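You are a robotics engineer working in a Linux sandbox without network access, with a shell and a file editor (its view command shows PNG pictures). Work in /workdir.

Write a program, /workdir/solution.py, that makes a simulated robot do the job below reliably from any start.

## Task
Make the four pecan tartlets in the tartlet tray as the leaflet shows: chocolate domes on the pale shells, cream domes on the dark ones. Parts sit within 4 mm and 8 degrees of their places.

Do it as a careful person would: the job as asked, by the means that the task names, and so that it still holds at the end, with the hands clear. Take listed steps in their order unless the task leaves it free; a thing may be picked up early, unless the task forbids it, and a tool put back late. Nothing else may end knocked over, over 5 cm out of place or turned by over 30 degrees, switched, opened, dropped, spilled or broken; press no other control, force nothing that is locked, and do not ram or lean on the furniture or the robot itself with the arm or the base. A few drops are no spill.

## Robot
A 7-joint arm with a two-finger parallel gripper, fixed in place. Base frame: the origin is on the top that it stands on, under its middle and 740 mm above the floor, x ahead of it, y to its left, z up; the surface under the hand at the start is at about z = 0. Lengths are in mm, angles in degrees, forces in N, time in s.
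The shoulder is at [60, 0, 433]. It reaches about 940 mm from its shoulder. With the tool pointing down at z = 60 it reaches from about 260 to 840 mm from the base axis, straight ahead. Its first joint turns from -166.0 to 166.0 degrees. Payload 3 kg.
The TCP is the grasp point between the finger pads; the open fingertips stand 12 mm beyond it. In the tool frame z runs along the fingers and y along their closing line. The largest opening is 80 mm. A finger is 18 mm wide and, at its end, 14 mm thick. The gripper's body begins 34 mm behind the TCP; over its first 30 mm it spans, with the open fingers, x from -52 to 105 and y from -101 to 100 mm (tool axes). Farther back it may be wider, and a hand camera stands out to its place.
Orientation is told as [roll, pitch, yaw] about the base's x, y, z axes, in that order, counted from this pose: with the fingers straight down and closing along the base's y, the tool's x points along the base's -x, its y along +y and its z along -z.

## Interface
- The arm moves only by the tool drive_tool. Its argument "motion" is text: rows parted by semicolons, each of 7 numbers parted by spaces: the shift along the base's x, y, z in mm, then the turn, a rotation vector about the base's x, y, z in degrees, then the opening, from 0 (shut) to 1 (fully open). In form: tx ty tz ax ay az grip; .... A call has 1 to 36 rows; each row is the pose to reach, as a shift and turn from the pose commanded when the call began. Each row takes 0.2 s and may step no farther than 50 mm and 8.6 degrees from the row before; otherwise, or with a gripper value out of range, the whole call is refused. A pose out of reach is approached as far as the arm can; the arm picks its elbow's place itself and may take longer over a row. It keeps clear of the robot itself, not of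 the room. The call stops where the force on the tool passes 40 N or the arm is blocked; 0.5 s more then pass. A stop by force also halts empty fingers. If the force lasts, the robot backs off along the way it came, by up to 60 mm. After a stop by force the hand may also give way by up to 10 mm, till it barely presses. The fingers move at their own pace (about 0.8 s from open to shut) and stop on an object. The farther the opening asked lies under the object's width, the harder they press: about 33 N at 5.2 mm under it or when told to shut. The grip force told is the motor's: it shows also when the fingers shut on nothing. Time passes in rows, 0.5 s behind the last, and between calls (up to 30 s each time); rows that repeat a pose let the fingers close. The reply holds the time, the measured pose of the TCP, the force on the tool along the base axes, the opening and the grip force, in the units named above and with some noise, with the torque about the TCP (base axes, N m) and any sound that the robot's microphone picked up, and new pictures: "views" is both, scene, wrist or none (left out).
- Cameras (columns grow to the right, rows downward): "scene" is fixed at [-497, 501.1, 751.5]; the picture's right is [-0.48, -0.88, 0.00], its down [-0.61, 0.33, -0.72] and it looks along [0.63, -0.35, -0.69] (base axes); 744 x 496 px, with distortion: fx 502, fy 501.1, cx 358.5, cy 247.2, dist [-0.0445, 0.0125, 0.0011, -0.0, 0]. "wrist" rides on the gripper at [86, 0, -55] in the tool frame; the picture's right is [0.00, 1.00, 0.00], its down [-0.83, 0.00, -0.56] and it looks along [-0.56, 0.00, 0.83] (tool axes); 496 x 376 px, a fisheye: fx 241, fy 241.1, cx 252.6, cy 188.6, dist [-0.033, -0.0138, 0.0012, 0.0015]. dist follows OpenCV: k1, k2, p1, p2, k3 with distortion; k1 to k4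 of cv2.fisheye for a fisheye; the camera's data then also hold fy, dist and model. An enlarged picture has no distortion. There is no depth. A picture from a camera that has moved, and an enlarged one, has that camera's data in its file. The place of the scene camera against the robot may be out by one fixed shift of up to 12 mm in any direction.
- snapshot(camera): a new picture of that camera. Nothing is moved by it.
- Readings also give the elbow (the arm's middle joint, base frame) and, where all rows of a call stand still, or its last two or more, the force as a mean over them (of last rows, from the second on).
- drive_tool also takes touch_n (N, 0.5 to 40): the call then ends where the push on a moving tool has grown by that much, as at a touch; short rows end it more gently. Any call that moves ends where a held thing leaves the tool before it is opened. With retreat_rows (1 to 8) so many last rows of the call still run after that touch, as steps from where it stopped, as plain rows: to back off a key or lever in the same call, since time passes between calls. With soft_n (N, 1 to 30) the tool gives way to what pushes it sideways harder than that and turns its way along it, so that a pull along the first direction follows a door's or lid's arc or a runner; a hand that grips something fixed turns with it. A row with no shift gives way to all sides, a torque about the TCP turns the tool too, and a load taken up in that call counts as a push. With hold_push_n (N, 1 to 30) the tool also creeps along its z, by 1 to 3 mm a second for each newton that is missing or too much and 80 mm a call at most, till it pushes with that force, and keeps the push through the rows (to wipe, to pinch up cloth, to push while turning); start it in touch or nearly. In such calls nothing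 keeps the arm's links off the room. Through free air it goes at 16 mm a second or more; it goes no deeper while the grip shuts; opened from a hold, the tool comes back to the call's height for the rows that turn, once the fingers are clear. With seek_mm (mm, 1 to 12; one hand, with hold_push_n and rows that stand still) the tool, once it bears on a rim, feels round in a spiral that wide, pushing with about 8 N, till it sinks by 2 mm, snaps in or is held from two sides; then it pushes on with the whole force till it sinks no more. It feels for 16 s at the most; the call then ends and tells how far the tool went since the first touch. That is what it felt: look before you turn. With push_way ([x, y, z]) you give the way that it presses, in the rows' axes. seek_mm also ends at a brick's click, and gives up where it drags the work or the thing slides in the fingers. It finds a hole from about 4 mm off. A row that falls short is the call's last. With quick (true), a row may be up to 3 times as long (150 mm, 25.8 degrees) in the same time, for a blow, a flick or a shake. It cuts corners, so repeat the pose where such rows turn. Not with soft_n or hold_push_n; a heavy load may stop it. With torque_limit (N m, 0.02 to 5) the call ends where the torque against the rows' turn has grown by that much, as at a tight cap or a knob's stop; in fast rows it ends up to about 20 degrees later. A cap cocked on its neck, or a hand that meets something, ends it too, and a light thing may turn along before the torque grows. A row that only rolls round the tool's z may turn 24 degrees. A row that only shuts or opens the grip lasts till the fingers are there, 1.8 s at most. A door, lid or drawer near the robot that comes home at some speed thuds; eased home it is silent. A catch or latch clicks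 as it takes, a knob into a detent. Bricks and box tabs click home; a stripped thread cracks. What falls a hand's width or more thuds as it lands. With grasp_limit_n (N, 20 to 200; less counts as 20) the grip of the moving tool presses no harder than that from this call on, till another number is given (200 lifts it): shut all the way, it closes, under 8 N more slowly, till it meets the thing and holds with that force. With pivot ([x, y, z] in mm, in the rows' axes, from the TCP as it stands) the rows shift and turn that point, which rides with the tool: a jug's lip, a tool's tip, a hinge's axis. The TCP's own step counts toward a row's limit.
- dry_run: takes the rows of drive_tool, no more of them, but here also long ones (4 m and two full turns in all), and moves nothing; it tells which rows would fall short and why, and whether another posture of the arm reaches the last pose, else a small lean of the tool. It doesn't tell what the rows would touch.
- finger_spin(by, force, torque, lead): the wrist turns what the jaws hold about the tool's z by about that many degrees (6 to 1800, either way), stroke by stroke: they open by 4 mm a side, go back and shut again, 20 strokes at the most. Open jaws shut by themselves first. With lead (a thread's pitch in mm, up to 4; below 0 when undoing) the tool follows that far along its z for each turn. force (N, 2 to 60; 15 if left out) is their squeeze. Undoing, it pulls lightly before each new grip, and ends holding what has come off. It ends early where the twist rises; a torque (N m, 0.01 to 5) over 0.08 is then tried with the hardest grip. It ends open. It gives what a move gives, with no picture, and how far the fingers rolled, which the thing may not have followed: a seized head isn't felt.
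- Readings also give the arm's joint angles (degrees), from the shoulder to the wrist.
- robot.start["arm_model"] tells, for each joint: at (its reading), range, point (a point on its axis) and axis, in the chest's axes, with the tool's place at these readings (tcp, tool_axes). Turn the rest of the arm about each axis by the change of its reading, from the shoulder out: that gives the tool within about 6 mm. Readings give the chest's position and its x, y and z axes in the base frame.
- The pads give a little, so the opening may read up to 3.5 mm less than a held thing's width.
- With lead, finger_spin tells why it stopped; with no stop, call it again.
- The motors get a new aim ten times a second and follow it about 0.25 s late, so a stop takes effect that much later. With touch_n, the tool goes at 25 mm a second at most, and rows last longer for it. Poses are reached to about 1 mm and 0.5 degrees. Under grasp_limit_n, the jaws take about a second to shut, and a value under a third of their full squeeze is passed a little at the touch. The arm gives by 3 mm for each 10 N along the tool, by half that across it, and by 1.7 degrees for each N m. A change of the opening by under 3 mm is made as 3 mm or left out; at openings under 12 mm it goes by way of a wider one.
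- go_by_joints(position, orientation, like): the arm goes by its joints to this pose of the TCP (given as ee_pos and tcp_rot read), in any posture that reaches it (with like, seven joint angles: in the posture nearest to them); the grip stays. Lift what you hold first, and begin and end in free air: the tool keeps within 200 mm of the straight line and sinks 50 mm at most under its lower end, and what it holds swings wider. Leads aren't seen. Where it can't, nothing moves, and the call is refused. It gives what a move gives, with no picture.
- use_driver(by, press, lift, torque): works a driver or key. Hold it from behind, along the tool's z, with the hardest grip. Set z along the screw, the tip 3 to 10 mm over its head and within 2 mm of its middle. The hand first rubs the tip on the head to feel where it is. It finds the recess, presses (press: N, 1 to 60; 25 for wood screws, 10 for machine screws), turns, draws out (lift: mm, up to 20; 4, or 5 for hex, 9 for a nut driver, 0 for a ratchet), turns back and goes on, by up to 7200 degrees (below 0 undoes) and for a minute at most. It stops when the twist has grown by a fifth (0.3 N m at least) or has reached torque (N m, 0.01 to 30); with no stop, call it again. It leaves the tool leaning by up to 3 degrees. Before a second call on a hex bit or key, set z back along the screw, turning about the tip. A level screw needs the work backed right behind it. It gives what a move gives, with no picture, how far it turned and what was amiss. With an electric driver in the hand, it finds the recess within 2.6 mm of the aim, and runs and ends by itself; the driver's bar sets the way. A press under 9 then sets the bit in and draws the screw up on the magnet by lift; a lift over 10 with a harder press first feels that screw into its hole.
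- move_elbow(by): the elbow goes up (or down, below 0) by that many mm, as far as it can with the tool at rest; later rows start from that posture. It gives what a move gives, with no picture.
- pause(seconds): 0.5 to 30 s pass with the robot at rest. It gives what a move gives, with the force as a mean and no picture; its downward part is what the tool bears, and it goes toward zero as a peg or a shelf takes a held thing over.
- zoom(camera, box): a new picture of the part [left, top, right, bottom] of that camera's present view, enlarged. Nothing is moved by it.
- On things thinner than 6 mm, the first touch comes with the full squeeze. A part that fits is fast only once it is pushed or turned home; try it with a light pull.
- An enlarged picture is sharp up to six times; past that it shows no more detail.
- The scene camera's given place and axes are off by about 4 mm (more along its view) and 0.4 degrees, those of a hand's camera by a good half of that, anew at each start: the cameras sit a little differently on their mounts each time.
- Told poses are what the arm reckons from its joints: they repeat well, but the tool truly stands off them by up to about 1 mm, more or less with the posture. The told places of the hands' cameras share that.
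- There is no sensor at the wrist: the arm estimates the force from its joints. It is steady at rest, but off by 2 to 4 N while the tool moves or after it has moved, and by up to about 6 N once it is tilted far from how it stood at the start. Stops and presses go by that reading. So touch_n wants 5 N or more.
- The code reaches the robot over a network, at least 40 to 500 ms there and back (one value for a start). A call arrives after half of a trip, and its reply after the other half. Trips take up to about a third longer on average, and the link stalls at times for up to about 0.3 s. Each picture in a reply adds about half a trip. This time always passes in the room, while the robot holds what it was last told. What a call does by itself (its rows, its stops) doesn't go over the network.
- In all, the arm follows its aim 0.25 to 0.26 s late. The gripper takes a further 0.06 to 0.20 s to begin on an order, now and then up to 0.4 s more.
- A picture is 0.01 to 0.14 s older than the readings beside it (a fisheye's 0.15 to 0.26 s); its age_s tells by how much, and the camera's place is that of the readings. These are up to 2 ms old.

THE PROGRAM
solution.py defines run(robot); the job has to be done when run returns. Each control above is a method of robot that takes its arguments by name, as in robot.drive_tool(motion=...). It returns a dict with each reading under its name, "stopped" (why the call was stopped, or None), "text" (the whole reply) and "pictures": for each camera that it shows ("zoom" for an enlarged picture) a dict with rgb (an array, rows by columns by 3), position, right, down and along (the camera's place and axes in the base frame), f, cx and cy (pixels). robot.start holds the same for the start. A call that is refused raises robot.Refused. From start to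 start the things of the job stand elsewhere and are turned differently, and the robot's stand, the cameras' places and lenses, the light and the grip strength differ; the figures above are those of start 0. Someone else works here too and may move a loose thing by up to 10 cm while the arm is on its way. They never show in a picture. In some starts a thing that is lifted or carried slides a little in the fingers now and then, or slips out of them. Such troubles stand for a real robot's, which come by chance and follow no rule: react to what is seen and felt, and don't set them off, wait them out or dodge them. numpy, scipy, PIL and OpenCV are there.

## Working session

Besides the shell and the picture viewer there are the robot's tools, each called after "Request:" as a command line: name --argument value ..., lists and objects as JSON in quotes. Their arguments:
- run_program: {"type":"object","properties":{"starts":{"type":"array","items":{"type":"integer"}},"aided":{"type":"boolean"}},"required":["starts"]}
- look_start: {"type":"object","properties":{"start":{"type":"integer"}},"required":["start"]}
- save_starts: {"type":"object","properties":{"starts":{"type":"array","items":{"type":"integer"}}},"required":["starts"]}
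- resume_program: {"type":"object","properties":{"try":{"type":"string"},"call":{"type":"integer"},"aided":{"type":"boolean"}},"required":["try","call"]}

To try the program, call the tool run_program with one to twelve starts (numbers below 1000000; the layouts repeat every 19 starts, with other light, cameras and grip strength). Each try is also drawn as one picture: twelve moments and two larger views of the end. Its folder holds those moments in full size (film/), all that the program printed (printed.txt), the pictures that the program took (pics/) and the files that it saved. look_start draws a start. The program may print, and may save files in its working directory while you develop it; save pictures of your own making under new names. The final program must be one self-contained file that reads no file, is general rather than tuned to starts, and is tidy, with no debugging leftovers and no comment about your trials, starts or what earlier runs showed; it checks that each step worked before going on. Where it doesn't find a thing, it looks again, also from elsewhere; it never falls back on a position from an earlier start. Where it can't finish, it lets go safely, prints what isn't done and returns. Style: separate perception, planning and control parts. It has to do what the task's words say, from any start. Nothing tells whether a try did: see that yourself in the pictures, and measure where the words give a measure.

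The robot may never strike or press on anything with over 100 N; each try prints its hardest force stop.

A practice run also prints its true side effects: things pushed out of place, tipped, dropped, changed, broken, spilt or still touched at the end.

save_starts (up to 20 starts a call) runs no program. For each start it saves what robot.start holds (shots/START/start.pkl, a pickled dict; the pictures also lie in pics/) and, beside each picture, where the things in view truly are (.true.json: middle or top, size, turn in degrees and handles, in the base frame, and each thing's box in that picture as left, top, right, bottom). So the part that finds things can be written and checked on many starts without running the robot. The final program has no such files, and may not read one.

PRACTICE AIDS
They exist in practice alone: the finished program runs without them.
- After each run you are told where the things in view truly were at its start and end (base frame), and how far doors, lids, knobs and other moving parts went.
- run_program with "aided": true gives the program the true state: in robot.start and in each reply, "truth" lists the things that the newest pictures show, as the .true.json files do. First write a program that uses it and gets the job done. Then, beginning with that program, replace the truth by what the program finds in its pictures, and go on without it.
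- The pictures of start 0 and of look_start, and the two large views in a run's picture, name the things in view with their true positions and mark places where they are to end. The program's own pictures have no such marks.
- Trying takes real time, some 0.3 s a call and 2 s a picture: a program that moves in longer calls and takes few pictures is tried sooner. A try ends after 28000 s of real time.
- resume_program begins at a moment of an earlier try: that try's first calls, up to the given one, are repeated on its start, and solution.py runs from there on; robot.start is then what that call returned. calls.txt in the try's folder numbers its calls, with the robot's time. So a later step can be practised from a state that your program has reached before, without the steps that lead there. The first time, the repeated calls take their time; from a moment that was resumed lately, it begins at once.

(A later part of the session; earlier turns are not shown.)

```bash
cd /workdir; cat dev/p3_job.py
```

```text
# ----------------------------------------------------------------------------------------------
# Control
# ----------------------------------------------------------------------------------------------

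class Trouble(Exception):
    """A step did not work out."""


class OutOfReach(Trouble):
    """No hold takes a part."""


class Arm:
    """The robot's moves and its grip."""

    ROW_TIME = 0.2
    TOUCH = 8.0
    PRESS = 12.0
    LIGHT_HOLD = 1.1

    def __init__(self, robot):
        self.robot = robot
        self.opening = FULLY_OPEN
        self.last_felt = None
        self._read(robot.start)

    def _read(self, reply):
        self.pose = Pose(reply["ee_pos"], turn("xyz", reply["tcp_rot"]) @ TOOL_DOWN)
        self.joints = np.array(reply["joint angles"], float)
        self.width, self.squeeze = reply["gripper_width"], reply["grip_force"]
        self.lost_touch = "left the tool" in (reply["stopped"] or "")
        self.stopped = None if self.lost_touch else reply["stopped"]
        if self.squeeze > 0.35 or self.lost_touch:
            self.last_felt = self.pose.p

    def _drive(self, steps, **options):
        rows = [" ".join(f"{value:.4f}" for value in (*step, self.opening / FULLY_OPEN)) for step in steps]
        self._read(self.robot.drive_tool(motion="; ".join(rows), **options))

    def slide(self, goal, speed=80.0, feeling=False):
        """Move the tool straight to a near pose, if feeling only up to a touch. Tells how far it stays from it."""
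        for _ in range(3):
            step = self.pose.step_to(goal)
            count = int(min(35, max(np.linalg.norm(step[:3]) / speed / self.ROW_TIME, np.linalg.norm(step[3:]) / 5) + 2))
            shares = (1 - np.cos(np.linspace(0, np.pi, count + 1)[1:])) / 2
            self._drive(np.outer(np.r_[shares, 1], step), **({"touch_n": self.TOUCH} if feeling else {}))
            if not self.lost_touch:
                break
        return self.pose.distance(goal)

    def wipe(self, shift):
        """Press the tool down on what it touches and move it along."""
        self._drive(np.outer(np.r_[np.zeros(6), np.linspace(0, 1, 18), 1], np.r_[shift, 0, 0, 0]),
                    hold_push_n=self.PRESS, push_way=[0, 0, -1])

    def swing(self, pose, joints):
        """Go to a pose by the joints. Tells whether the robot took the order."""
        orientation = Rotation.from_matrix(pose.R @ TOOL_DOWN).as_euler("xyz", degrees=True)
        for _ in range(3):
            try:
                self._read(self.robot.go_by_joints(position=pose.p.tolist(), orientation=orientation.tolist(),
                                                   like=joints.tolist()))
            except self.robot.Refused:
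                return False
            if not self.lost_touch:
                break
        return True

    def settle(self):
        self._read(self.robot.pause(seconds=0.5))

    def set_fingers(self, opening):
        self.opening = min(opening, FULLY_OPEN)
        self._drive(np.zeros((2, 6)))

    def resting_place(self, opening):
        """The jaws rest only at whole millimetres from some origin. Find such a place near a free opening."""
        self.set_fingers(opening)
        place = self.width
        for hop, step in ((4, 0.16), (0, 0.08), (4, 0.04)):
            self.set_fingers(place + hop + 0.5)
            place += step if self.width < self.opening else -step
        return place

    def grip_lightly(self, width):
        """Close by millimetres till the part is felt.

        Jaws that stall short of their order may squeeze with all their force, so each order lies as far
        over a resting place as it can.
        """
        for limit in width - 0.6 - np.arange(3):
            place = self.resting_place(width + 5)
            self.set_fingers(place - np.ceil(place - limit) + 0.39)
            if self.squeeze > self.LIGHT_HOLD:
                return True
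        return False

    def grip_firmly(self, width):
        self.set_fingers(width - 4)
        return self.squeeze > 2

    def let_go(self):
        self.set_fingers(self.width + 9)


class Eyes:
    """The hand camera."""

    def __init__(self, robot, arm, world):
        self.robot, self.arm, self.world = robot, arm, world
        self.lens = View(robot.start["pictures"]["wrist"], Pose(), [])
        self.on_tool = arm.pose.inverse() @ self.lens.told
        self.mount = Pose()

    def _view(self, picture, things):
        view = View(picture, self.mount, self.world.blocks() + things)
        view.blocks += hand_blocks(self.tool(view), self.arm.width)
        return view

    def tool(self, view):
        """Where the tool stood when the view was taken."""
        return view.told @ self.on_tool.inverse()

    def wide(self, things=()):
        """The whole view, with some low things counted as being in the way."""
        return self._view(self.robot.snapshot(camera="wrist")["pictures"]["wrist"], list(things))

    def of_tray(self):
        return self.wide(self.world.columns(wider=2))

    def of_part(self, part):
        """An enlarged view of a part and what is round it."""
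        camera = self.arm.pose @ self.on_tool
        pixels = self.lens.project(part.middle + (part.kind.shape.radius + 17) * circle(12) @ camera.R.T, camera)
        half = min(max(np.ptp(pixels, axis=0).max() / 2, 30), self.lens.size.min() / 2)
        middle = np.clip((pixels.min(axis=0) + pixels.max(axis=0)) / 2, half, self.lens.size - half)
        corner, side = np.int32(middle - half), int(2 * half)
        box = [int(value) for value in (*corner, *(corner + side))]
        picture = self.robot.zoom(camera="wrist", box=box)["pictures"]["zoom"]
        return self._view(picture, self.world.low_things(part.middle, wider=2))


@dataclass
class Load:
    """A part in the hand."""
    part: Part
    pose: Pose          # in the tool's frame
    width: float
    slack: float = 6.0  # how much of a tilt in the fingers is left for the part to settle by itself

    def __post_init__(self):
        self.up = self.pose.R[:, 2]

    @property
    def hold(self):
        """The tool's pose in the frame that is to stand upright on a seat, with the part just over it."""
        shape, up = self.part.kind.shape, self.pose.R[:, 2]
        back = unit(np.cross(up, self.up)) * min(angle_between(up, self.up), self.slack)
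        frame = Pose(self.pose.apply(shape.height / 2 * UP), self.pose.R).nudged(np.r_[0, 0, 0, back])
        return (frame @ Pose(frame.local(self.pose.apply(shape.points))[:, 2].min() * UP)).inverse()


class Mover:
    """Takes the arm about on planned ways."""

    def __init__(self, arm, world, kinematics):
        self.arm, self.world, self.kinematics = arm, world, kinematics
        self.planner = Planner(kinematics)
        self.load = None
        self.refused = []  # poses to which the robot would not go

    def body(self):
        if self.load:
            return Body(self.kinematics, self.load.width, load=self.load.pose, kind=self.load.part.kind)
        return Body(self.kinematics, FULLY_OPEN)

    def way(self):
        return self.world.obstacles(CARRY_LEVEL if self.load else EMPTY_LEVEL)

    def travel(self, goal):
        """Go to a posture along a clear way. Tells whether there is one."""
        stops = self.planner.route(self.arm.joints, goal, self.body(), self.way())
        for joints in stops or []:
            if not self.arm.swing(self.kinematics.pose(joints), joints):
                self.refused.append(self.kinematics.pose(joints))
                return False
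            if self.arm.stopped:
                raise Trouble(f"the arm was stopped on its way: {self.arm.stopped}")
        if stops:
            self.arm.settle()
        return stops is not None

    def travel_to_one(self, postures):
        """Go to the first of the postures that can be reached, and tell which."""
        def doubted(index):
            pose = self.kinematics.pose(postures[index])
            return any(pose.distance(other) < 10 and pose.angle(other) < 5 for other in self.refused)

        waiting = list(range(min(len(postures), 60)))
        for _ in waiting[:12]:
            index = min(waiting, key=doubted)
            if self.travel(postures[index]):
                return index
            waiting.remove(index)
        raise Trouble("found no way for the arm")

    def look_at(self, point, distance, apart_from=(), turned_from=()):
        self.travel_to_one(self.planner.lookouts(self.arm.joints, point, distance, self.body(), self.way(),
                                                 apart_from, turned_from))

    def tour(self, radius, shift):
        """Stop at places round the robot from which the hand camera overlooks the table."""
        angles = np.clip(np.array(SURVEY_ANGLES) + shift, -110, 110)
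        for angle in angles[::1 if abs(self.arm.joints[0] - angles[0]) < abs(self.arm.joints[0] - angles[-1]) else -1]:
            joints, _ = self.kinematics.postures([Pose(around_arm(radius, angle, SURVEY_HEIGHT), tool_axes(angle, -22))])
            if len(joints) and self.travel(joints[np.argmin(np.abs(joints[:, 4]))]):
                yield

    def rise(self):
        """Straight up, till the hand and its load are over the loose parts."""
        body = self.body()
        bottom = (body.centres(self.arm.joints[None])[0, :, 2] - body.radii).min()
        if bottom < 70:
            self.arm.slide(self.arm.pose.shifted(max(self.way().level + 5 - bottom, 18) * UP), speed=50)

    def withdraw(self):
        """Take the empty hand off what it was at."""
        if self.arm.opening < FULLY_OPEN:
            if self.arm.squeeze > 0.35:
                self.arm.let_go()
            self.rise()
            self.arm.set_fingers(FULLY_OPEN)


# ----------------------------------------------------------------------------------------------
# The job
# ----------------------------------------------------------------------------------------------

class Scout:
    """Keeps what is known of the table up to date."""

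    def __init__(self, mover, eyes, world):
        self.mover, self.eyes, self.world = mover, eyes, world
        self.table = None
        self.tours = itertools.cycle(SURVEY_TOURS)

    def first_survey(self):
        """Find the leaflet, the tray and the parts."""
        arm = self.mover.arm
        arm.slide(Pose([*arm.pose.p[:2], SURVEY_HEIGHT], arm.pose.R), speed=120)
        views = []
        for _ in SURVEY_TOURS:
            views += [self.eyes.wide() for _ in self.mover.tour(*next(self.tours))]
            self.table = table_colour(views)
            self.world.leaflet = find_leaflet(views, self.table)
            if self.world.leaflet is None:
                continue
            for view in views:
                view.blocks += leaflet_blocks(self.world.leaflet)
            self.world.tray = find_tray(views, self.table)
            if self.world.tray:
                self.world.tray_home = self.world.tray.p
                self.note_parts(views, ARM_AXIS, 960)
                return
        raise Trouble("could not find the tray and the leaflet")

    def calibrate(self):
        """Find the camera's place on the hand from views of the tray with the hand turned all round."""
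        views = []
        for _ in range(4):
            self.mover.look_at(self.world.tray.p, 250, turned_from=[self.eyes.tool(view) for view in views])
            views.append(self.eyes.of_tray())
        mount = find_mount(views, self.world.tray)
        if mount is None:
            self.find_tray_again()
            raise Trouble("the views of the tray do not agree")
        self.eyes.mount = mount
        self.check_tray()

    def survey_again(self):
        self.note_parts([self.eyes.wide() for _ in self.mover.tour(*next(self.tours))], ARM_AXIS, 960)

    def note_parts(self, views, centre, half):
        self.world.revise(find_parts(views, self.table, centre, half), views, centre, half)

    def search_near(self, point):
        self.mover.look_at(point, 300)
        self.note_parts([self.eyes.wide()], point, 260)

    def find_tray_again(self):
        self.mover.look_at(self.world.tray.p, 380)
        tray = find_tray([self.eyes.wide()], self.table)
        tray = tray or find_tray([self.eyes.wide() for _ in self.mover.tour(*next(self.tours))], self.table)
        if tray is None:
            raise Trouble("lost sight of the tray")
        self.world.move_tray(tray)

    def check_tray(self):
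        """The tray's place as the camera sees it from where it is now."""
        view, load = self.eyes.of_tray(), self.mover.load
        if load:
            side = load.part.kind.shape.radius + 3
            view.blocks.append(Box((-side, -side, 0), (side, side, 20), self.eyes.tool(view) @ load.pose))
        fit = fit_pose([view], TRAY, self.world.tray, np.array([4, 4, 3, 0.3, 0.3, 1]), spans=(8, 6, 4, 3, 2, 2))
        if fit.support < 0.55:
            self.find_tray_again()
            raise Trouble("the tray is not where it was")
        self.world.tray = upright([*fit.pose.p[:2], 0], fit.pose.yaw)

    def fit(self, part, views, shift, tilt):
        """Fit a part to close views, as it looks against what it lies on."""
        shape = part.kind.shape
        if self.world.on_tray(part.middle):
            stack = self.world.stack_at(part.middle)
            shape = shape_against(part.kind, stack[-1].kind.colour if stack else TRAY_COLOUR)
        return fit_part(views, shape, part.pose, shift, tilt)

    def locate(self, part, views):
        """Bring a loose part's pose up to date with close views of it."""
        fit = self.fit(part, views, shift=6, tilt=10)
        if fit.latest < 0.5:
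            if self.world.on_tray(part.middle) and len(views) == 1:
                self.world.loose.remove(part)
            raise Trouble(f"a {part.kind.name} is not where it was seen")
        part.pose = fit.pose
        if fit.pose.tilt < 5:
            levels = [] if self.world.on_tray(part.middle) else [0, BOARD_TOP, RAIL_TOP]
            z = next((level for level in levels if abs(level - fit.pose.p[2]) < 3), fit.pose.p[2])
            part.pose = upright([*fit.pose.p[:2], z], fit.pose.yaw)

    def inspect(self, well, part):
        """Look down on a part that should be the next layer of a well, and count it if it sits there.

        What seems amiss is looked at from a second side as well.
        """
        views = []
        for _ in range(2):
            self.mover.look_at(part.middle, 190, apart_from=[self.eyes.tool(view) for view in views])
            self.check_tray()
            views.append(self.eyes.of_part(part))
            views[-1].play /= 5
            fit = self.fit(part, views, shift=3, tilt=6)
            fault = self.world.fault(well, Part(part.kind, fit.pose))
            if max(fit.latest, fit.support) > 0.5 and not fault:
                self.world.count_in(well, part)
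                return
        if max(fit.latest, fit.support) <= 0.5:
            self.world.loose.remove(part)
            self.search_near(part.middle)
            raise Trouble(f"a {part.kind.name} is not on its seat")
        part.pose = fit.pose
        raise Trouble(f"a {part.kind.name} {fault}")


class Handler:
    """Takes parts and sets them down."""

    def __init__(self, mover, scout):
        self.mover, self.scout = mover, scout
        self.arm, self.eyes, self.world, self.planner = mover.arm, scout.eyes, scout.world, mover.planner

    def grasps(self, part, targets):
        """Ways to take a part, for the first of the targets that any hold allows."""
        obstacles = self.world.obstacles(work_at=part.middle)
        for target in targets:
            grasps = self.planner.grasps(self.arm.joints, part, obstacles, target, self.world.obstacles(work_at=target.p))
            if grasps:
                return grasps
        raise OutOfReach(f"found no way to take a {part.kind.name}")

    def pick(self, part, targets):
        """Take a part in a hold with which it can be set down on one of the targets."""
        name = part.kind.name
        self.mover.look_at(part.middle, 170, turned_from=part.setbacks)
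        self.scout.note_parts([self.eyes.wide()], part.middle, 180)
        if part not in self.world.loose:
            raise Trouble(f"a {name} is not where it was seen")
        views = [self.eyes.of_part(part)]
        self.scout.locate(part, views)
        for _ in range(3):
            planned, grasps = copy.copy(part), self.grasps(part, targets)
            grasp = grasps[self.mover.travel_to_one([grasp.joints for grasp in grasps])]
            views.append(self.eyes.of_part(part))
            self.scout.locate(part, views)
            if planned.pose.distance(part.pose) < 5 and planned.pose.angle(part.pose) < 6:
                break
        else:
            raise Trouble(f"the views of a {name} do not agree")
        self.arm.opening = grasp.width + FINGER_PLAY
        goal, over = planned.pose @ grasp.hold, (part.kind.shape.height - part.kind.tip_height + 7) * UP
        if self.arm.slide(goal.shifted(part.middle - planned.middle + over)) > 3:
            raise Trouble(f"could not come at a {name}")
        self.scout.locate(part, views + [self.eyes.of_part(part)])
        if self.arm.slide(goal.shifted(part.middle - planned.middle), speed=25, feeling=True) > 2.5:
            raise Trouble(f"the fingers met something at a {name}")
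        if self.arm.stopped:
            self.arm.slide(self.arm.pose.shifted(0.8 * UP))
        if not (self.arm.grip_lightly if part.kind.delicate else self.arm.grip_firmly)(grasp.width):
            self.arm.let_go()
            raise Trouble(f"the fingers missed a {name}")
        pose = self.arm.pose.inverse() @ part.pose
        self.mover.load = Load(part, pose.shifted([0, -pose.apply(part.kind.hold_height * UP)[1], 0]), grasp.width)
        self.world.loose.remove(part)
        if part.pose.tilt < 1 and part.pose.p[2] <= BOARD_TOP:
            self.world.vacated.append(part.pose)
        self.mover.rise()
        self.watch_load()

    def watch_load(self):
        """See that the part is still in the fingers, and how it sits there now."""
        load = self.mover.load
        view = self.eyes.of_part(Part(load.part.kind, self.arm.pose @ load.pose))
        tool = self.eyes.tool(view)
        fit = fit_part([view], load.part.kind.shape, tool @ load.pose, shift=1.5, tilt=4)
        felt = np.array_equal(self.arm.last_felt, self.arm.pose.p)
        if fit.support > (0.5 if felt else 0.7) and (felt or fit.pose.distance(tool @ load.pose) < 5):
            load.pose = tool.inverse() @ fit.pose
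        elif not felt:
            self.unload(self.world.fallen(Pose(self.arm.last_felt, (tool @ load.pose).R)))
            raise Trouble(f"a {load.part.kind.name} slipped out of the fingers")

    def unload(self, pose):
        part, self.mover.load = self.mover.load.part, None
        part.pose = pose
        self.world.loose.append(part)

    def release_pose(self, target):
        """The tool's pose, near the present one, that has the load over the target."""
        kind, hold = self.mover.load.part.kind, self.mover.load.hold
        yaw = (target.inverse() @ self.arm.pose @ hold.inverse()).yaw
        return target @ upright(release_height(kind, hold) * UP, yaw if kind.shape.round else 180 * round(yaw / 180)) @ hold

    def seatings(self, target):
        """Ways to set the load on a target; if none has it level, those that leave it tilted."""
        load = self.mover.load
        for load.slack in (6, 30):
            seatings = self.planner.seatings(self.arm.joints, target, load.part.kind, load.hold, load.width,
                                             self.world.obstacles(work_at=target.p))
            if seatings:
                break
        return seatings

    def carry(self, target):
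        """Bring the load over a target. Tells whether its hold allows that."""
        for _ in range(3):
            seatings = self.seatings(target)
            if not seatings:
                return False
            self.mover.travel_to_one([seating.joints for seating in seatings])
            planned = self.release_pose(target)
            self.watch_load()
            if planned.distance(self.release_pose(target)) < 6 and planned.angle(self.release_pose(target)) < 7:
                break
        return True

    def set_down(self, target, leeway=4.0):
        """Lower the load on the target below it and let go."""
        goal = self.release_pose(target)
        self.arm.slide(Pose([*goal.p[:2], max(self.arm.pose.p[2], goal.p[2])], goal.R), speed=40)
        if self.arm.slide(goal, speed=20, feeling=True) > leeway:
            self.mover.rise()
            raise Trouble(f"a {self.mover.load.part.kind.name} met something over its place")
        pose = self.arm.pose @ self.mover.load.pose
        self.arm.let_go()
        self.unload(upright([*pose.p[:2], target.p[2]], pose.yaw))
        self.mover.withdraw()

    def set_aside(self):
        """Put the load down on a spare place."""
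        place = next((place for place in self.world.spare_places() if self.carry(place)), None)
        if place is None:
            raise Trouble(f"found no place for a {self.mover.load.part.kind.name}")
        self.set_down(place, leeway=10)

    def draw_tray_back(self):
        """Slide a tray that someone has pushed out of reach a little way towards where it stood."""
        way, self.world.tray_home = self.world.tray_home - self.world.tray.p, None
        middle = self.world.tray.apply([*np.mean(WELLS, axis=0), TRAY_TOP])
        presses = self.planner.presses(self.arm.joints, middle, self.world.obstacles())
        goal = Pose(middle) @ presses[self.mover.travel_to_one([press.joints for press in presses])].hold
        self.arm.set_fingers(0)
        self.arm.slide(goal, speed=25, feeling=True)
        if not self.arm.stopped:
            self.arm.wipe(unit(way) * min(np.linalg.norm(way), 42))
        self.arm.slide(self.arm.pose.shifted(55 * UP), speed=40)
        self.arm.set_fingers(FULLY_OPEN)
        self.scout.find_tray_again()


class Job:
    """Works through the leaflet, and goes over a step again where it did not work out."""

    TRIES_PER_LAYER = 9

    def __init__(self, robot):
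        self.arm, self.world = Arm(robot), World()
        self.eyes = Eyes(robot, self.arm, self.world)
        self.mover = Mover(self.arm, self.world, Kinematics(robot.start))
        self.scout = Scout(self.mover, self.eyes, self.world)
        self.handler = Handler(self.mover, self.scout)
        self.tries = dict.fromkeys(itertools.product(WELLS, range(len(DARK_TARTLET))), 0)

    def next_well(self):
        wells = [well for well in self.world.open_wells() if self.tries[well, self.world.layers[well]] < self.TRIES_PER_LAYER]
        return wells[0] if wells else None

    def bring(self, well, part):
        """Bring a part onto the next seat of a well, by way of a spare place if one hold cannot do that."""
        layer = self.world.layers[well]
        if not self.mover.load:
            self.make_reachable(well, part.kind)
            self.handler.pick(part, [self.world.seat(well, layer), *self.world.spare_places()])
        if not self.handler.carry(self.world.seat(well, layer)):
            self.handler.set_aside()
            return False
        self.scout.check_tray()
        self.handler.set_down(self.world.seat(well, layer))
        return True

    def make_reachable(self, well, kind):
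        seat = self.world.seat(well, self.world.layers[well])
        if not self.mover.planner.can_seat(self.arm.joints, seat, kind, self.world.obstacles(work_at=seat.p)):
            if self.world.tray_home is not None and np.linalg.norm(self.world.tray_home - self.world.tray.p) > 15:
                self.handler.draw_tray_back()
            raise OutOfReach(f"the seat of a {kind.name} is out of reach")

    def add_layer(self, well, part):
        """A part that sits in its well a little amiss and cannot be taken again is left as it is."""
        in_well = not self.mover.load and self.world.well_at(part.middle) == well
        try:
            if in_well and not self.world.fault(well, part) or self.bring(well, part):
                self.scout.inspect(well, part)
        except OutOfReach:
            if not in_well or part.pose.distance(self.world.seat(well, self.world.layers[well])) > 8:
                raise
            print(f"not put right: a {part.kind.name} {self.world.fault(well, part)}")
            self.world.count_in(well, part)

    def recover(self, part):
        """Get clear after a step has failed, and find the part again."""
        part.setbacks.append(self.arm.pose)
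        if self.mover.load:
            self.handler.watch_load()
            return
        self.mover.withdraw()
        if part not in self.world.loose or not self.world.stack_at(part.middle):
            self.scout.search_near(part.middle)

    def attempt(self, step, *arguments):
        try:
            step(*arguments)
        except (Trouble, self.arm.robot.Refused) as trouble:
            print(trouble)
            return False
        return True

    def build(self):
        while well := self.next_well():
            kind = RECIPE[well][self.world.layers[well]]
            self.tries[well, self.world.layers[well]] += 1
            load = self.mover.load
            part = load.part if load else self.world.choose(well)
            if part is None:
                self.attempt(self.scout.survey_again)
            elif part.kind is not kind:
                self.attempt(self.handler.set_aside)
            elif not self.attempt(self.add_layer, well, part) and not self.attempt(self.recover, part):
                self.attempt(self.recover, part)

    def audit(self):
        """Look once more at the top of each tartlet; what is amiss counts as loose again."""
        for well in WELLS:
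            if self.world.layers[well]:
                part = self.world.stack(well)[-1]
                self.world.layers[well] -= 1
                self.world.loose.append(part)
                self.attempt(self.scout.inspect, well, part)

    def leave(self):
        """Let go of everything and take the hand clear."""
        if self.mover.load and not self.attempt(self.handler.set_aside) and self.mover.load:
            self.arm.slide(self.arm.pose.shifted(-CARRY_LEVEL * UP), speed=15, feeling=True)
            self.mover.load = None
        self.mover.withdraw()
        if self.world.tray:
            self.mover.look_at(self.world.tray.p, 380)

    def work(self):
        if self.attempt(self.scout.first_survey):
            any(self.attempt(self.scout.calibrate) for _ in range(3))
            for _ in range(3):
                self.build()
                self.audit()
                if not self.next_well():
                    break
        self.attempt(self.leave)
        for well, count in self.world.layers.items():
            if count < len(RECIPE[well]):
                print(f"not done at the well {well}:", ", ".join(kind.name for kind in RECIPE[well][count:]))


def run(robot):
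    Job(robot).work()
```

```bash
cd /workdir; cat dev/wrap.py dev/lib.py dev/ed.py dev/tr.sh dev/show.py; ls runs | tail -20; df -h /workdir | tail -1
```

```text
# ---- dev logging ----
import pickle, time, traceback
_NAMES={'plain tartlet shell':PALE_SHELL,'cocoa tartlet shell':DARK_SHELL,'pecan filling disc':FILLING,'bourbon cream dome':CREAM_DOME,'chocolate dome':CHOCOLATE_DOME,'pecan half':PECAN}
LOG=[];LINES=[];STATE={}
np.set_printoptions(precision=1,suppress=True,linewidth=200)
def say(*a): LINES.append('[%d] '%STATE['r'].n+' '.join(str(x) for x in a))
def _P(p): return None if p is None else (p.p.copy(),p.R.copy())
def _B(B): return [(_P(b.pose),b.half) if isinstance(b,Box) else (b.centre,b.radius,b.top) for b in B]
class _R:
    def __init__(s,r): s.r=r;s.start=r.start;s.Refused=r.Refused;s.n=0;s.truth=None;s.clock=0
    def __getattr__(s,k):
        f=getattr(s.r,k)
        def g(**kw):
            s.n+=1
            try: r=f(**kw)
            except s.r.Refused as e:
                say('REFUSED',k,str(e)[:200]);raise
            if r.get('truth'): s.truth=r['truth']
            s.clock=r.get('clock',s.clock)
            if r['stopped']: say('STOP',k,r['stopped'][:75],r.get('ee_pos'),r.get('wrist_force'),r.get('grip_force'))
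            extra=[l for l in r['text'].split('\n') if any(w in l for w in('sound','out of reach','heard','thud','crack'))]
            if extra: say('TEXT',' | '.join(extra)[:260])
            if k=='go_by_joints' and np.abs(np.subtract(r['joint angles'],kw['like']))[[1,3,4,5,6]].max()>14: say('LIKE',np.round(kw['like']),r['joint angles'])
            LOG.append(dict(t='call',n=s.n,k=k,kw=kw,r={a:b for a,b in r.items() if a not in('pictures','truth')}))
            return r
        return g
_view0=Eyes._view
def _view(self,picture,things):
    v=_view0(self,picture,things);point=None;r=STATE['r'];v.n=r.n;v.truth=r.truth;J=STATE['job'];L=J.mover.load
    LOG.append(dict(t='view',n=r.n,pic={k:x for k,x in picture.items() if k!='rgb'},mount=_P(self.mount),tool=_P(self.tool(v)),width=self.arm.width,point=point,blocks=_B(v.blocks),truth=r.truth,joints=self.arm.joints,table=J.scout.table,
        tray=_P(J.world.tray),leaflet=_P(J.world.leaflet),layers=dict(J.world.layers),loose=[(p.kind.name,_P(p.pose)) for p in J.world.loose],load=L and (L.part.kind.name,_P(L.pose)),
        stack=[f.name for f in traceback.extract_stack()[-6:-1]]))
    return v
Eyes._view=_view
_fit0=fit_part
def fit_part(views,shape,guess,*a,**kw):
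    f=_fit0(views,shape,guess,*a,**kw);st=[x.name for x in traceback.extract_stack()];who=st[-3] if st[-2]=='fit' else st[-2]
    kind=[k for k in KINDS if k.shape.points is shape.points][0]
    mid=f.pose.apply(shape.height/2*UP);T=[t for t in views[-1].truth or [] if _NAMES.get(t['name']) is kind]
    t=min(T,key=lambda t:np.linalg.norm(t['centre']-mid),default=None)
    if t and np.linalg.norm(t['centre']-mid)>25: t=None
    W=STATE['job'].world;x=()
    if who=='inspect':
        w=W.well_at(mid) or (0,0);x=('off',W.tray.local(mid)-[*w,kind.seat+shape.height/2],'yaw %.1f'%((f.pose.yaw-W.tray.yaw+90)%180-90) if not shape.round else '',kind.name,w)
    say(who,len(views),'sup %.2f/%.2f'%(f.support,f.latest),'at',f.pose.p,'tilt %.1f'%f.pose.tilt,'d %.1f/%.1f'%(guess.distance(f.pose),guess.angle(f.pose)),*(('err',mid-t['centre'],'T',t.get('tilt'),'dyaw %.1f'%((f.pose.yaw-t['yaw']+90)%180-90) if not shape.round else '') if t else ()),*x,'F%.1f'%STATE['job'].arm.squeeze if who=='watch_load' else '')
    LOG.append(dict(t='fit',who=who,views=[v.n for v in views],guess=_P(guess),pose=_P(f.pose),support=f.support,latest=f.latest,truth=t,kind=[kind.name],edge=shape.edge,args=(a,kw)))
    return f
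_fp0=fit_pose
def fit_pose(views,shape,guess,*a,**kw):
    f=_fp0(views,shape,guess,*a,**kw)
    if shape is TRAY and traceback.extract_stack()[-2].name=='check_tray': say('tray sup %.2f share %.2f'%(f.support,f.share),f.pose.p,'%.1f'%f.pose.yaw)
    return f
def _after(cls,name,fn):
    f0=getattr(cls,name)
    def f(self,*a,**kw):
        r=f0(self,*a,**kw);fn(self,r,*a);return r
    f.__name__=name;setattr(cls,name,f)
def _g(s,r,w):
    o=[];
    for e in LOG[::-1]:
        if e['t']!='call' or e['k']!='drive_tool' or e['kw']['motion'].count(';')!=1: break
        ask=float(e['kw']['motion'].split()[-1])*80
        if ask<w+1: o.append('%.1f>%.1f/%.1f'%(ask,e['r']['gripper_width'],e['r']['grip_force']))
    say('GRIP',r,*o[::-1])
_after(Arm,'grip_lightly',_g);_after(Arm,'grip_firmly',_g)
_after(Planner,'grasps',lambda s,r,q,part,*a: say('== grasps',part.kind.name,np.round(part.pose.p),len(r),*((np.int32(r[0].joints),'lean %.0f'%angle_between(r[0].hold.R[:,2],-UP),'w',r[0].width,'cost %.1f'%r[0].cost) if r else ())))
_after(Planner,'seatings',lambda s,r,q,seat,*a: traceback.extract_stack()[-4].name=='carry' and say('seatings',seat.p,len(r),*((np.int32(r[0].joints),'cost %.1f'%r[0].cost) if r else ())))
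_after(Planner,'route',lambda s,r,a,b,*x: r is None and say('NO ROUTE',np.round(a),np.round(b)))
_after(Scout,'calibrate',lambda s,r: say('MOUNT',np.round(Pose().step_to(s.eyes.mount),2).tolist()))
_after(Scout,'first_survey',lambda s,r: say('SURVEY tray',s.world.tray.p,'%.1f'%s.world.tray.yaw,'mount',s.eyes.mount.p,'loose',len(s.world.loose)))
_print=print
def print(*a): say('PRINT',*a)
def _verdict():
    TT=[e['truth'] for e in LOG if e['t']=='view' and e['truth']][::-1]
    if not TT: return ''
    t=next(t for T in TT for t in T if t['name']=='tartlet tray');F=upright([*t['centre'][:2],0],t['yaw']);o=[]
    for L in range(4):
        x=[]
        for w in WELLS:
            k=RECIPE[w][L];c=F.apply([*w,k.seat+k.shape.height/2])
            t=next((t for T in TT for t in T if _NAMES.get(t['name']) is k and np.linalg.norm(t['centre']-c)<20),None)
            x.append('-' if t is None else '%.1f'%np.linalg.norm(t['centre']-c)+('t%d'%t['tilt'] if (t.get('tilt') or 0)>1 else '')+('y%d'%abs((t['yaw']-F.yaw+90)%180-90) if k is PECAN else ''))
        o.append(' '.join(x))
    return 'TRUE '+' | '.join(o)
def run(robot):
    t0=time.time();r=STATE['r']=_R(robot);job=STATE['job']=Job(r)
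    try: job.work()
    except Exception: _print(traceback.format_exc()[-900:])
    finally:
        open('log.txt','w').write('\n'.join(LINES)+'\n');pickle.dump(LOG,open('log.pkl','wb'))
        try: _print(_verdict())
        except Exception as e: _print('no verdict',repr(e)[:80])
        _print('calls',r.n,'real %.0f cpu %.0f'%(time.time()-t0,time.process_time()),'layers',list(job.world.layers.values()),'troubles',sum('PRINT' in l for l in LINES))
import sys,glob,os,pickle,json,time
_src=''.join(open(f).read() for f in sorted(glob.glob('/workdir/dev/p[0-3]_*.py')))
exec(compile(_src,'sol','exec'),globals())
NAMES={'plain tartlet shell':PALE_SHELL,'cocoa tartlet shell':DARK_SHELL,'pecan filling disc':FILLING,'bourbon cream dome':CREAM_DOME,'chocolate dome':CHOCOLATE_DOME,'pecan half':PECAN}
np.set_printoptions(precision=1,suppress=True,linewidth=200)
def toolpose(r): return Pose(r['ee_pos'],turn('xyz',r['tcp_rot'])@TOOL_DOWN)
def alltruth(replies):
    T=[]
    for r in replies:
        for t in r.get('truth',[]):
            if not any(a['name']==t['name'] and np.linalg.norm(np.subtract(a['centre'],t['centre']))<5 for a in T): T.append(t)
    return T
def UP_(t): return None if t is None else Pose(*t)
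class Run:
    def __init__(s,d):
        s.d=glob.glob('/workdir/runs/'+d+'*')[0] if not os.path.isdir(d) else d
        s.log=pickle.load(open(s.d+'/log.pkl','rb'));s.V={e['n']:e for e in s.log if e['t']=='view'};s.fits=[e for e in s.log if e['t']=='fit']
    def rgb(s,n): return cv2.imread(sorted([f for f in glob.glob(s.d+'/pics/*.png') if '/000_' not in f],key=lambda f:int(os.path.basename(f).split('_')[0]))[list(s.V).index(n)-len(s.V)])[...,::-1]
    def world(s,n):
        e=s.V[n];w=World();w.tray=UP_(e['tray']);w.leaflet=UP_(e['leaflet']);w.layers=dict(zip(RECIPE,e['layers'].values()));K={k.name:k for k in KINDS}
        w.loose=[Part(K[k],UP_(p)) for k,p in e['loose']];return w
    def view(s,n):
        e=s.V[n];w=s.world(n);rgb=s.rgb(n)
        v=View(dict(e['pic'],rgb=rgb),UP_(e['mount']),hand_blocks(UP_(e['tool']),e['width'])+w.blocks()+(w.low_things(e['point'],2) if e['point'] is not None else []))
        if 'blocks' in e: v.blocks=[Box(-b[1],b[1],UP_(b[0])) if len(b)==2 else Column(*b) for b in e['blocks']]
        v.rgb=rgb;v.n=n;v.tool=UP_(e['tool']);v.e=e;return v
def overlay(v,shape,pose,span=1.5,size=330,label=''):
    k=size/v.rgb.shape[1];im=cv2.resize(v.rgb,None,fx=k,fy=k,interpolation=cv2.INTER_AREA if k<1 else cv2.INTER_CUBIC).copy()
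    e=Edges(v,shape,pose,span)
    if e.count:
        ok=(np.abs(e.offsets(pose))<0.3+2*e.blur)&(e.strength>0.2)
        for p,f,o in zip(v.project(pose.apply(e.points)),e.found,ok):
            cv2.circle(im,tuple(np.int32((p+.5)*k*8)),7,(0,255,0) if o else (255,0,255),-1,cv2.LINE_AA,3)
    cv2.putText(im,'%d %s'%(v.n,label),(3,13),0,0.42,(255,0,0),1)
    out=np.zeros((size,size,3),np.uint8);out[:im.shape[0],:im.shape[1]]=im[:size,:size];return out
def sheet(ims,cols=4,out='/tmp/a.png'):
    ims=list(ims);ims+=[0*ims[0]]*(-len(ims)%cols)
    cv2.imwrite(out,np.vstack([np.hstack(ims[i:i+cols]) for i in range(0,len(ims),cols)])[...,::-1])
import re
def sub(f,a,b,cnt=1):
    s=open('/workdir/dev/'+f).read()
    assert s.count(a)>=1,(f,a[:60])
    assert cnt!=1 or s.count(a)==1,(f,'many',a[:60])
    open('/workdir/dev/'+f,'w').write(s.replace(a,b))
def between(f,a,z,b):
    s=open('/workdir/dev/'+f).read();i=s.index(a);j=s.index(z,i+1)
    open('/workdir/dev/'+f,'w').write(s[:i]+b+s[j:])
P0,P1,P2,P3='p0_head.py','p1_see.py','p2_plan.py','p3_job.py'
#!/bin/bash
# troubles of runs, repeated lines folded
for d in /workdir/runs/$1*; do echo "## $(basename $d)"; grep -E "PRINT|STOP|NO ROUTE|LIKE|TEXT" $d/log.txt | grep -vE "drive_tool stopped in row [12]: the held thing left.* [1-9][0-9]*\.[0-9]$" | sed -E 's/the commanded pose is now.*(\[[^]]*\] \[[^]]*\] [0-9.]+)$/\1/' | cut -c1-${2:-140} | awk '{k=$0; sub(/^\[[0-9]+\] /,"",k); if(k==p){n++} else {if(n)printf " (+%d)",n; if(NR>1)printf "\n"; printf "%s",$0; n=0}; p=k} END{if(n)printf " (+%d)",n; printf "\n"}' | head -${3:-14}; done
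"""show.py run n n n ... [run n ...]: overlays of the fits whose last view is n, or the plain view"""
from lib import *
K={k.name:k for k in KINDS};ims=[];size=int(os.environ.get('S',320))
for a in sys.argv[1:]:
    if 'start' in a: R=Run(a);continue
    n=int(a);n=min(R.V,key=lambda m:abs(m-n));v=R.view(n);F=[f for f in R.fits if f['views'][-1]==n]
    if F:
        f=F[-1];p=UP_(f['pose']);ims.append(overlay(v,K[f['kind'][0]].shape.with_edge(f['edge']),p,size=size,label='%s %.2f t%.0f'%(f['who'],f['latest'],p.tilt)))
        if os.environ.get('T'): print(n,f['truth'])
    else: ims.append(overlay(v,PECAN.shape,Pose((0,0,5000)),size=size))
sheet(ims,min(len(ims),1600//size))
020_start3
020_start4
020_start6
021_start20
022_start1
023_start20
024_start20
025_start20
026_start20
026_start3
026_start4
026_start6
027_start0
027_start2
027_start20
027_start3
027_start5
027_start7
027_start8
027_start9
/dev/vda        252G  2.8G   79G   4% /
```

```bash
cd /workdir; dev/tr.sh 027 150 16; ls runs/027_start5 runs/027_start5/pics | head -20; ls runs/027_start5/pics | wc -l
```

```text
## 027_start0
[311] PRINT a chocolate dome is not where it was seen
[555] PRINT a pecan half sits 1.0 mm and 5 degrees off its place
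[589] PRINT a pecan half sits 0.9 mm and 7 degrees off its place
## 027_start2
[354] PRINT found no way for the arm (+2)
[433] LIKE [  28.   32.    0.  156.   -0.   -7. -175.] [28.4, 31.7, -3.8, 155.0, -16.3, -6.6, -161.3]
[457] STOP drive_tool stopped in row 5: the held thing left the tool; [216.7, -57.7, 55.9] [1.1, 1.4, -0.7] 0.0
[462] PRINT a pecan half slipped out of the fingers
[568] STOP drive_tool stopped in row 6: the force on the tool changed by as much as was asked; th [212.8, -58.6, 29.1] [1.0, 2.2, 0.5] 0.0
## 027_start20
[443] STOP drive_tool stopped in row 2: the held thing left the tool; [153.7, -146.9, 29.7] [-0.2, -2.1, 1.9] 0.4
[444] PRINT the fingers missed a pecan half
[547] STOP drive_tool stopped in row 4: the force on the tool changed by as much as was asked; th [157.4, -145.1, 37.4] [0.5, -1.7, 1.2] 0.0
[547] PRINT the fingers met something at a pecan half
[563] STOP drive_tool stopped in row 4: the force on the tool changed by as much as was asked; th [156.5, -144.8, 38.0] [0.8, -0.3, -0.4] 0.0
[563] PRINT the fingers met something at a pecan half
[578] STOP drive_tool stopped in row 4: the force on the tool changed by as much as was asked; th [157.1, -144.0, 37.8] [0.2, -0.2, 1.6] 0.6
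[578] PRINT the fingers met something at a pecan half
[594] STOP drive_tool stopped in row 4: the force on the tool changed by as much as was asked; th [158.7, -142.8, 37.5] [-1.0, -1.0, 1.3] 0.2
[594] PRINT the fingers met something at a pecan half
[609] STOP drive_tool stopped in row 4: the force on the tool changed by as much as was asked; th [159.3, -141.2, 37.8] [0.8, 0.3, 2.3] 0.5
[609] PRINT the fingers met something at a pecan half
[621] PRINT found no way to take a pecan half
[642] PRINT a pecan half is not where it was seen
[659] STOP drive_tool stopped in row 5: the force on the tool changed by as much as was asked; th [160.2, -141.8, 32.8] [1.2, -0.2, 2.1] 0.1
[659] PRINT the fingers met something at a pecan half
## 027_start3
[378] PRINT a chocolate dome is not where it was seen
[417] PRINT a chocolate dome sits 3.7 mm and 4 degrees off its place
## 027_start5
[162] NO ROUTE [  48.   65.   10.   71.   -3.   48. -123.] [   7.   30.   -5.  157.  -86.   -1. -108.]
[162] NO ROUTE [  48.   65.   10.   71.   -3.   48. -123.] [   8.   30.   -5.  157.  -88.    1. -119.]
[162] NO ROUTE [  48.   65.   10.   71.   -3.   48. -123.] [ -6.  31.   5. 157. -90.   3. -93.]
[162] NO ROUTE [  48.   65.   10.   71.   -3.   48. -123.] [  -9.   30.   12.  157.  -95.   11. -130.]
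[206] PRINT a filling disc slipped out of the fingers
[553] STOP go_by_joints the held thing left the tool; [238.8, -175.8, 57.9] [-2.0, 0.8, -0.4] 0.0
[553] LIKE [ -23.   35.   33.  156.  -54.   41. -167.] [-77.2, 31.0, 19.7, 157.7, -6.5, 20.7, -158.8]
[558] PRINT a pecan half slipped out of the fingers
[579] STOP go_by_joints the held thing left the tool; [349.8, 9.6, 56.4] [0.7, -1.9, -0.3] 0.1
[583] PRINT a pecan half slipped out of the fingers
[661] PRINT a pecan half sits 2.4 mm and 16 degrees off its place
## 027_start7
[398] NO ROUTE [ -50.   46.   14.  112.  -21.   32. -168.] [  -1.   31.    1.  157.  -70.    1. -115.]
[398] NO ROUTE [ -50.   46.   14.  112.  -21.   32. -168.] [   3.   30.   -2.  157.  -70.    2. -128.]
[398] NO ROUTE [ -50.   46.   14.  112.  -21.   32. -168.] [  -3.   31.    1.  157.  -71.   -1. -100.]
[398] NO ROUTE [ -50.   46.   14.  112.  -21.   32. -168.] [  10.   30.   -7.  157.  -71.    1. -140.]
[398] NO ROUTE [ -50.   46.   14.  112.  -21.   32. -168.] [ -3.  32.  -1. 156. -75.  -4. -83.]
[398] NO ROUTE [ -50.   46.   14.  112.  -21.   32. -168.] [  18.   31.  -14.  156.  -73.   -2. -150.]
[398] NO ROUTE [ -50.   46.   14.  112.  -21.   32. -168.] [   6.   30.   -4.  161.  -46.   -5. -121.]
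[398] NO ROUTE [ -50.   46.   14.  112.  -21.   32. -168.] [   4.   31.   -3.  161.  -46.   -7. -107.]
[398] NO ROUTE [ -50.   46.   14.  112.  -21.   32. -168.] [   9.   30.   -5.  161.  -46.   -4. -134.]
[398] NO ROUTE [ -50.   46.   14.  112.  -21.   32. -168.] [  14.   30.   -9.  161.  -46.   -3. -147.]
[398] NO ROUTE [ -50.   46.   14.  112.  -21.   32. -168.] [  5.  32.  -5. 162. -47. -10. -92.]
[398] NO ROUTE [ -50.   46.   14.  112.  -21.   32. -168.] [  21.   30.  -13.  161.  -46.   -4. -159.]
[398] PRINT found no way for the arm
[399] NO ROUTE [ -50.   46.   14.  112.  -21.   32. -168.] [  -1.   31.    1.  157.  -70.    1. -115.]
[399] NO ROUTE [ -50.   46.   14.  112.  -21.   32. -168.] [   3.   30.   -2.  157.  -70.    2. -128.]
[399] NO ROUTE [ -50.   46.   14.  112.  -21.   32. -168.] [  -3.   31.    1.  157.  -71.   -1. -100.]
## 027_start8
[334] PRINT a chocolate dome is not where it was seen
## 027_start9
[315] LIKE [ 42.  31.   0. 160.  -0. -11. -63.] [43.8, 30.8, -4.9, 159.9, -14.9, -10.7, -50.7]
[395] PRINT a chocolate dome is not where it was seen
[526] PRINT a pecan half sits 3.5 mm and 3 degrees off its place
runs/027_start5:
calls.txt
film
film.png
log.pkl
log.txt
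pics
printed.txt
solution.py

runs/027_start5/pics:
000_scene.json
000_scene.png
000_wrist.json
000_wrist.png
006_wrist.json
006_wrist.png
009_wrist.json
009_wrist.png
013_wrist.json
404
```

```bash
cd /workdir; for s in 0 2 3 8 9 20 5; do echo "## $s"; grep -E "== grasps pecan|GRIP.* (2[0-9]|1[0-9])\.[0-9]>" runs/027_start$s/log.txt | cut -c1-140; done
```

```text
## 0
[435] == grasps pecan half [320. -68.  14.] 50 [ 37  37 -29 153 -21  27 -21] lean 42 w 33 cost 4.5
[442] GRIP True 29.0>30.4/8.3
[462] == grasps pecan half [ 375. -119.   14.] 128 [ -42   32    9  152  -43    4 -123] lean 8 w 20 cost 3.0
[470] GRIP True 16.0>18.2/13.8
[491] == grasps pecan half [ 429. -170.   14.] 138 [-24  34   0 147   0  -1  14] lean 0 w 20 cost 2.5
[498] GRIP True 16.0>18.2/13.0
[517] == grasps pecan half [ 484. -221.   14.] 137 [ -32   37    3  130    0   19 -162] lean 8 w 20 cost 2.3
[524] GRIP True 16.0>18.2/13.4
[563] == grasps pecan half [201. 161.  46.] 6 [ 42  26   3 154   0  40   2] lean 42 w 33 cost 4.0
[570] GRIP True 29.0>30.4/7.8
[595] == grasps pecan half [200. 160.  46.] 14 [ 27  27  12 155   0  39   8] lean 42 w 33 cost 6.5
[605] GRIP True 29.0>30.4/6.3
## 2
[449] == grasps pecan half [215. -57.  14.] 44 [  6  31 -12 161  -1  29  -9] lean 42 w 33 cost 4.6
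[456] GRIP True 29.0>30.7/6.1
[471] == grasps pecan half [ 216. -133.   14.] 49 [  0  33 -20 157  -1  31 -16] lean 42 w 33 cost 4.3
[478] GRIP True 29.0>30.7/5.7
[497] == grasps pecan half [ 215. -207.   14.] 197 [ -70   28   11  157   20   20 -172] lean 28 w 20 cost 2.9
[507] GRIP True 16.0>18.9/9.4
[528] == grasps pecan half [ 215. -282.   14.] 218 [ -79   30   13  154    0    8 -154] lean 15 w 20 cost 2.5
[535] GRIP True 16.0>18.5/8.5
[560] == grasps pecan half [213. -57.  12.] 20 [  6  33  -3 159 124   5  36] lean 8 w 33 cost 5.9
[570] GRIP True 29.0>30.7/5.6
## 3
[516] == grasps pecan half [185. -59.  14.] 23 [ 37  39 -27 163  41  31 -39] lean 42 w 33 cost 5.9
[529] GRIP True 29.0>30.6/6.4
[549] == grasps pecan half [ 185. -135.   14.] 26 [-39  30   1 158 -42  35  10] lean 42 w 33 cost 5.4
[560] GRIP True 29.0>30.4/7.1
[579] == grasps pecan half [ 187. -208.   14.] 154 [ -83   29   15  159    1   19 -164] lean 28 w 20 cost 3.3
[589] GRIP True 16.0>18.2/14.1
[611] == grasps pecan half [ 188. -283.   14.] 239 [ -81   29   11  156    0    8 -158] lean 15 w 20 cost 2.6
[618] GRIP True 16.0>18.2/10.6
## 8
[478] == grasps pecan half [192. -51.  14.] 31 [  9  31 -13 165  -1  25 -10] lean 42 w 33 cost 5.1
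[485] GRIP True 29.0>30.7/6.1
[505] == grasps pecan half [ 195. -125.   14.] 41 [  2  33 -22 160  -1  27 -17] lean 42 w 33 cost 4.7
[512] GRIP True 29.0>30.4/7.1
[531] == grasps pecan half [ 199. -199.   14.] 172 [-67  28   7 156  19  25   2] lean 32 w 20 cost 3.1
[538] GRIP True 16.0>18.5/12.0
[559] == grasps pecan half [ 202. -274.   14.] 239 [ -84   30   14  152    0   18 -159] lean 22 w 20 cost 2.8
[567] GRIP True 16.0>18.2/11.9
## 9
[466] == grasps pecan half [216.  -7.  14.] 42 [ 21  31 -12 161  17  31 -15] lean 42 w 33 cost 4.9
[473] GRIP True 29.0>30.6/6.3
[492] == grasps pecan half [216. -83.  14.] 44 [ -1  31 -13 159  -1  30 -10] lean 42 w 33 cost 4.6
[499] GRIP True 29.0>30.7/4.8
[530] == grasps pecan half [215. 221.  45.] 92 [  33   24   15  158   43   22 -173] lean 28 w 33 cost 4.6
[537] GRIP True 29.0>30.7/5.6
[557] == grasps pecan half [ 216. -157.   14.] 142 [-71  31  12 154  20  33   6] lean 42 w 20 cost 3.4
[564] GRIP True 16.0>18.6/9.7
[584] == grasps pecan half [ 216. -233.   14.] 219 [-58  28   3 155  42  18  -4] lean 22 w 20 cost 2.8
[591] GRIP True 16.0>18.6/9.3
## 20
[436] == grasps pecan half [ 153. -146.   14.] 15 [-36  31 -10 159   0  31  -7] lean 42 w 33 cost 4.8
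[443] GRIP False 29.0>28.3/0.4
[453] == grasps pecan half [ 103. -201.   14.] 40 [-43  32 -18 156  -1  32 -14] lean 42 w 33 cost 4.6
[460] GRIP True 29.0>30.4/7.3
[479] == grasps pecan half [  52. -256.   14.] 180 [-125   30   20  158    1   18 -157] lean 28 w 20 cost 3.0
[489] GRIP True 16.0>17.8/15.7
[511] == grasps pecan half [   1. -311.   14.] 202 [-121   30   14  155    0    7 -151] lean 15 w 20 cost 2.6
[519] GRIP True 16.0>18.2/16.5
[541] == grasps pecan half [ 152. -147.   13.] 7 [-19  31 -18 160  -2  32   6] lean 42 w 33 cost 10.6
[556] == grasps pecan half [ 152. -147.   13.] 15 [-19  31 -18 159  -2  34   7] lean 42 w 33 cost 13.5
[572] == grasps pecan half [ 152. -147.   13.] 15 [-19  31 -18 159  -2  35   7] lean 42 w 33 cost 16.5
[588] == grasps pecan half [ 154. -145.   13.] 15 [-19  31 -17 159  -1  34   7] lean 42 w 33 cost 19.4
[603] == grasps pecan half [ 154. -145.   13.] 15 [-19  31 -17 159  -1  35   7] lean 42 w 33 cost 22.4
[621] == grasps pecan half [ 155. -143.   12.] 0
[621] == grasps pecan half [ 155. -143.   12.] 0
[621] == grasps pecan half [ 155. -143.   12.] 0
[621] == grasps pecan half [ 155. -143.   12.] 0
[631] == grasps pecan half [ 155. -141.   12.] 15 [-16  33 -18 157  -1  37   0] lean 42 w 33 cost 23.2
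[638] == grasps pecan half [ 156. -141.   13.] 14 [-26  29 -14 164  -1  23  -2] lean 32 w 33 cost 21.3
[650] == grasps pecan half [ 154. -140.   11.] 23 [-22  34 -15 155  -1  40  -1] lean 42 w 33 cost 24.8
[669] == grasps pecan half [ 154. -139.   11.] 23 [-85  30  22 162 -67  34  42] lean 22 w 33 cost 27.3
## 5
[487] == grasps pecan half [216. -58.  14.] 44 [  6  31 -13 161  -1  29  -9] lean 42 w 33 cost 4.8
[494] GRIP True 29.0>30.6/6.1
[514] == grasps pecan half [ 216. -133.   14.] 49 [  0  33 -21 157  -1  31 -16] lean 42 w 33 cost 4.9
[521] GRIP True 29.0>30.4/6.5
[540] == grasps pecan half [ 216. -208.   14.] 198 [ -83   30   18  157    1   19 -159] lean 28 w 20 cost 3.0
[550] GRIP True 16.0>18.4/9.7
[568] == grasps pecan half [ 289. -181.    9.] 227 [ -77   34   17  157  -44    3 -104] lean 15 w 20 cost 2.8
[576] GRIP True 16.0>18.5/10.3
[593] == grasps pecan half [391.   0.   6.] 84 [  2  30  -1 148   0  23  -2] lean 22 w 20 cost 2.4
[596] == grasps pecan half [391.   0.   0.] 81 [  2  30  -1 148   0  23  -2] lean 22 w 20 cost 2.7
[603] GRIP True 16.0>18.7/10.0
[623] == grasps pecan half [ 215. -282.   14.] 246 [ -79   30   12  154    0    9 -154] lean 15 w 20 cost 2.9
[630] GRIP True 16.0>18.4/9.0
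[665] == grasps pecan half [295.  88.  46.] 208 [ 35  32   3 148 128  -8  14] lean 8 w 20 cost 3.6
[673] GRIP True 16.0>18.4/8.9
```

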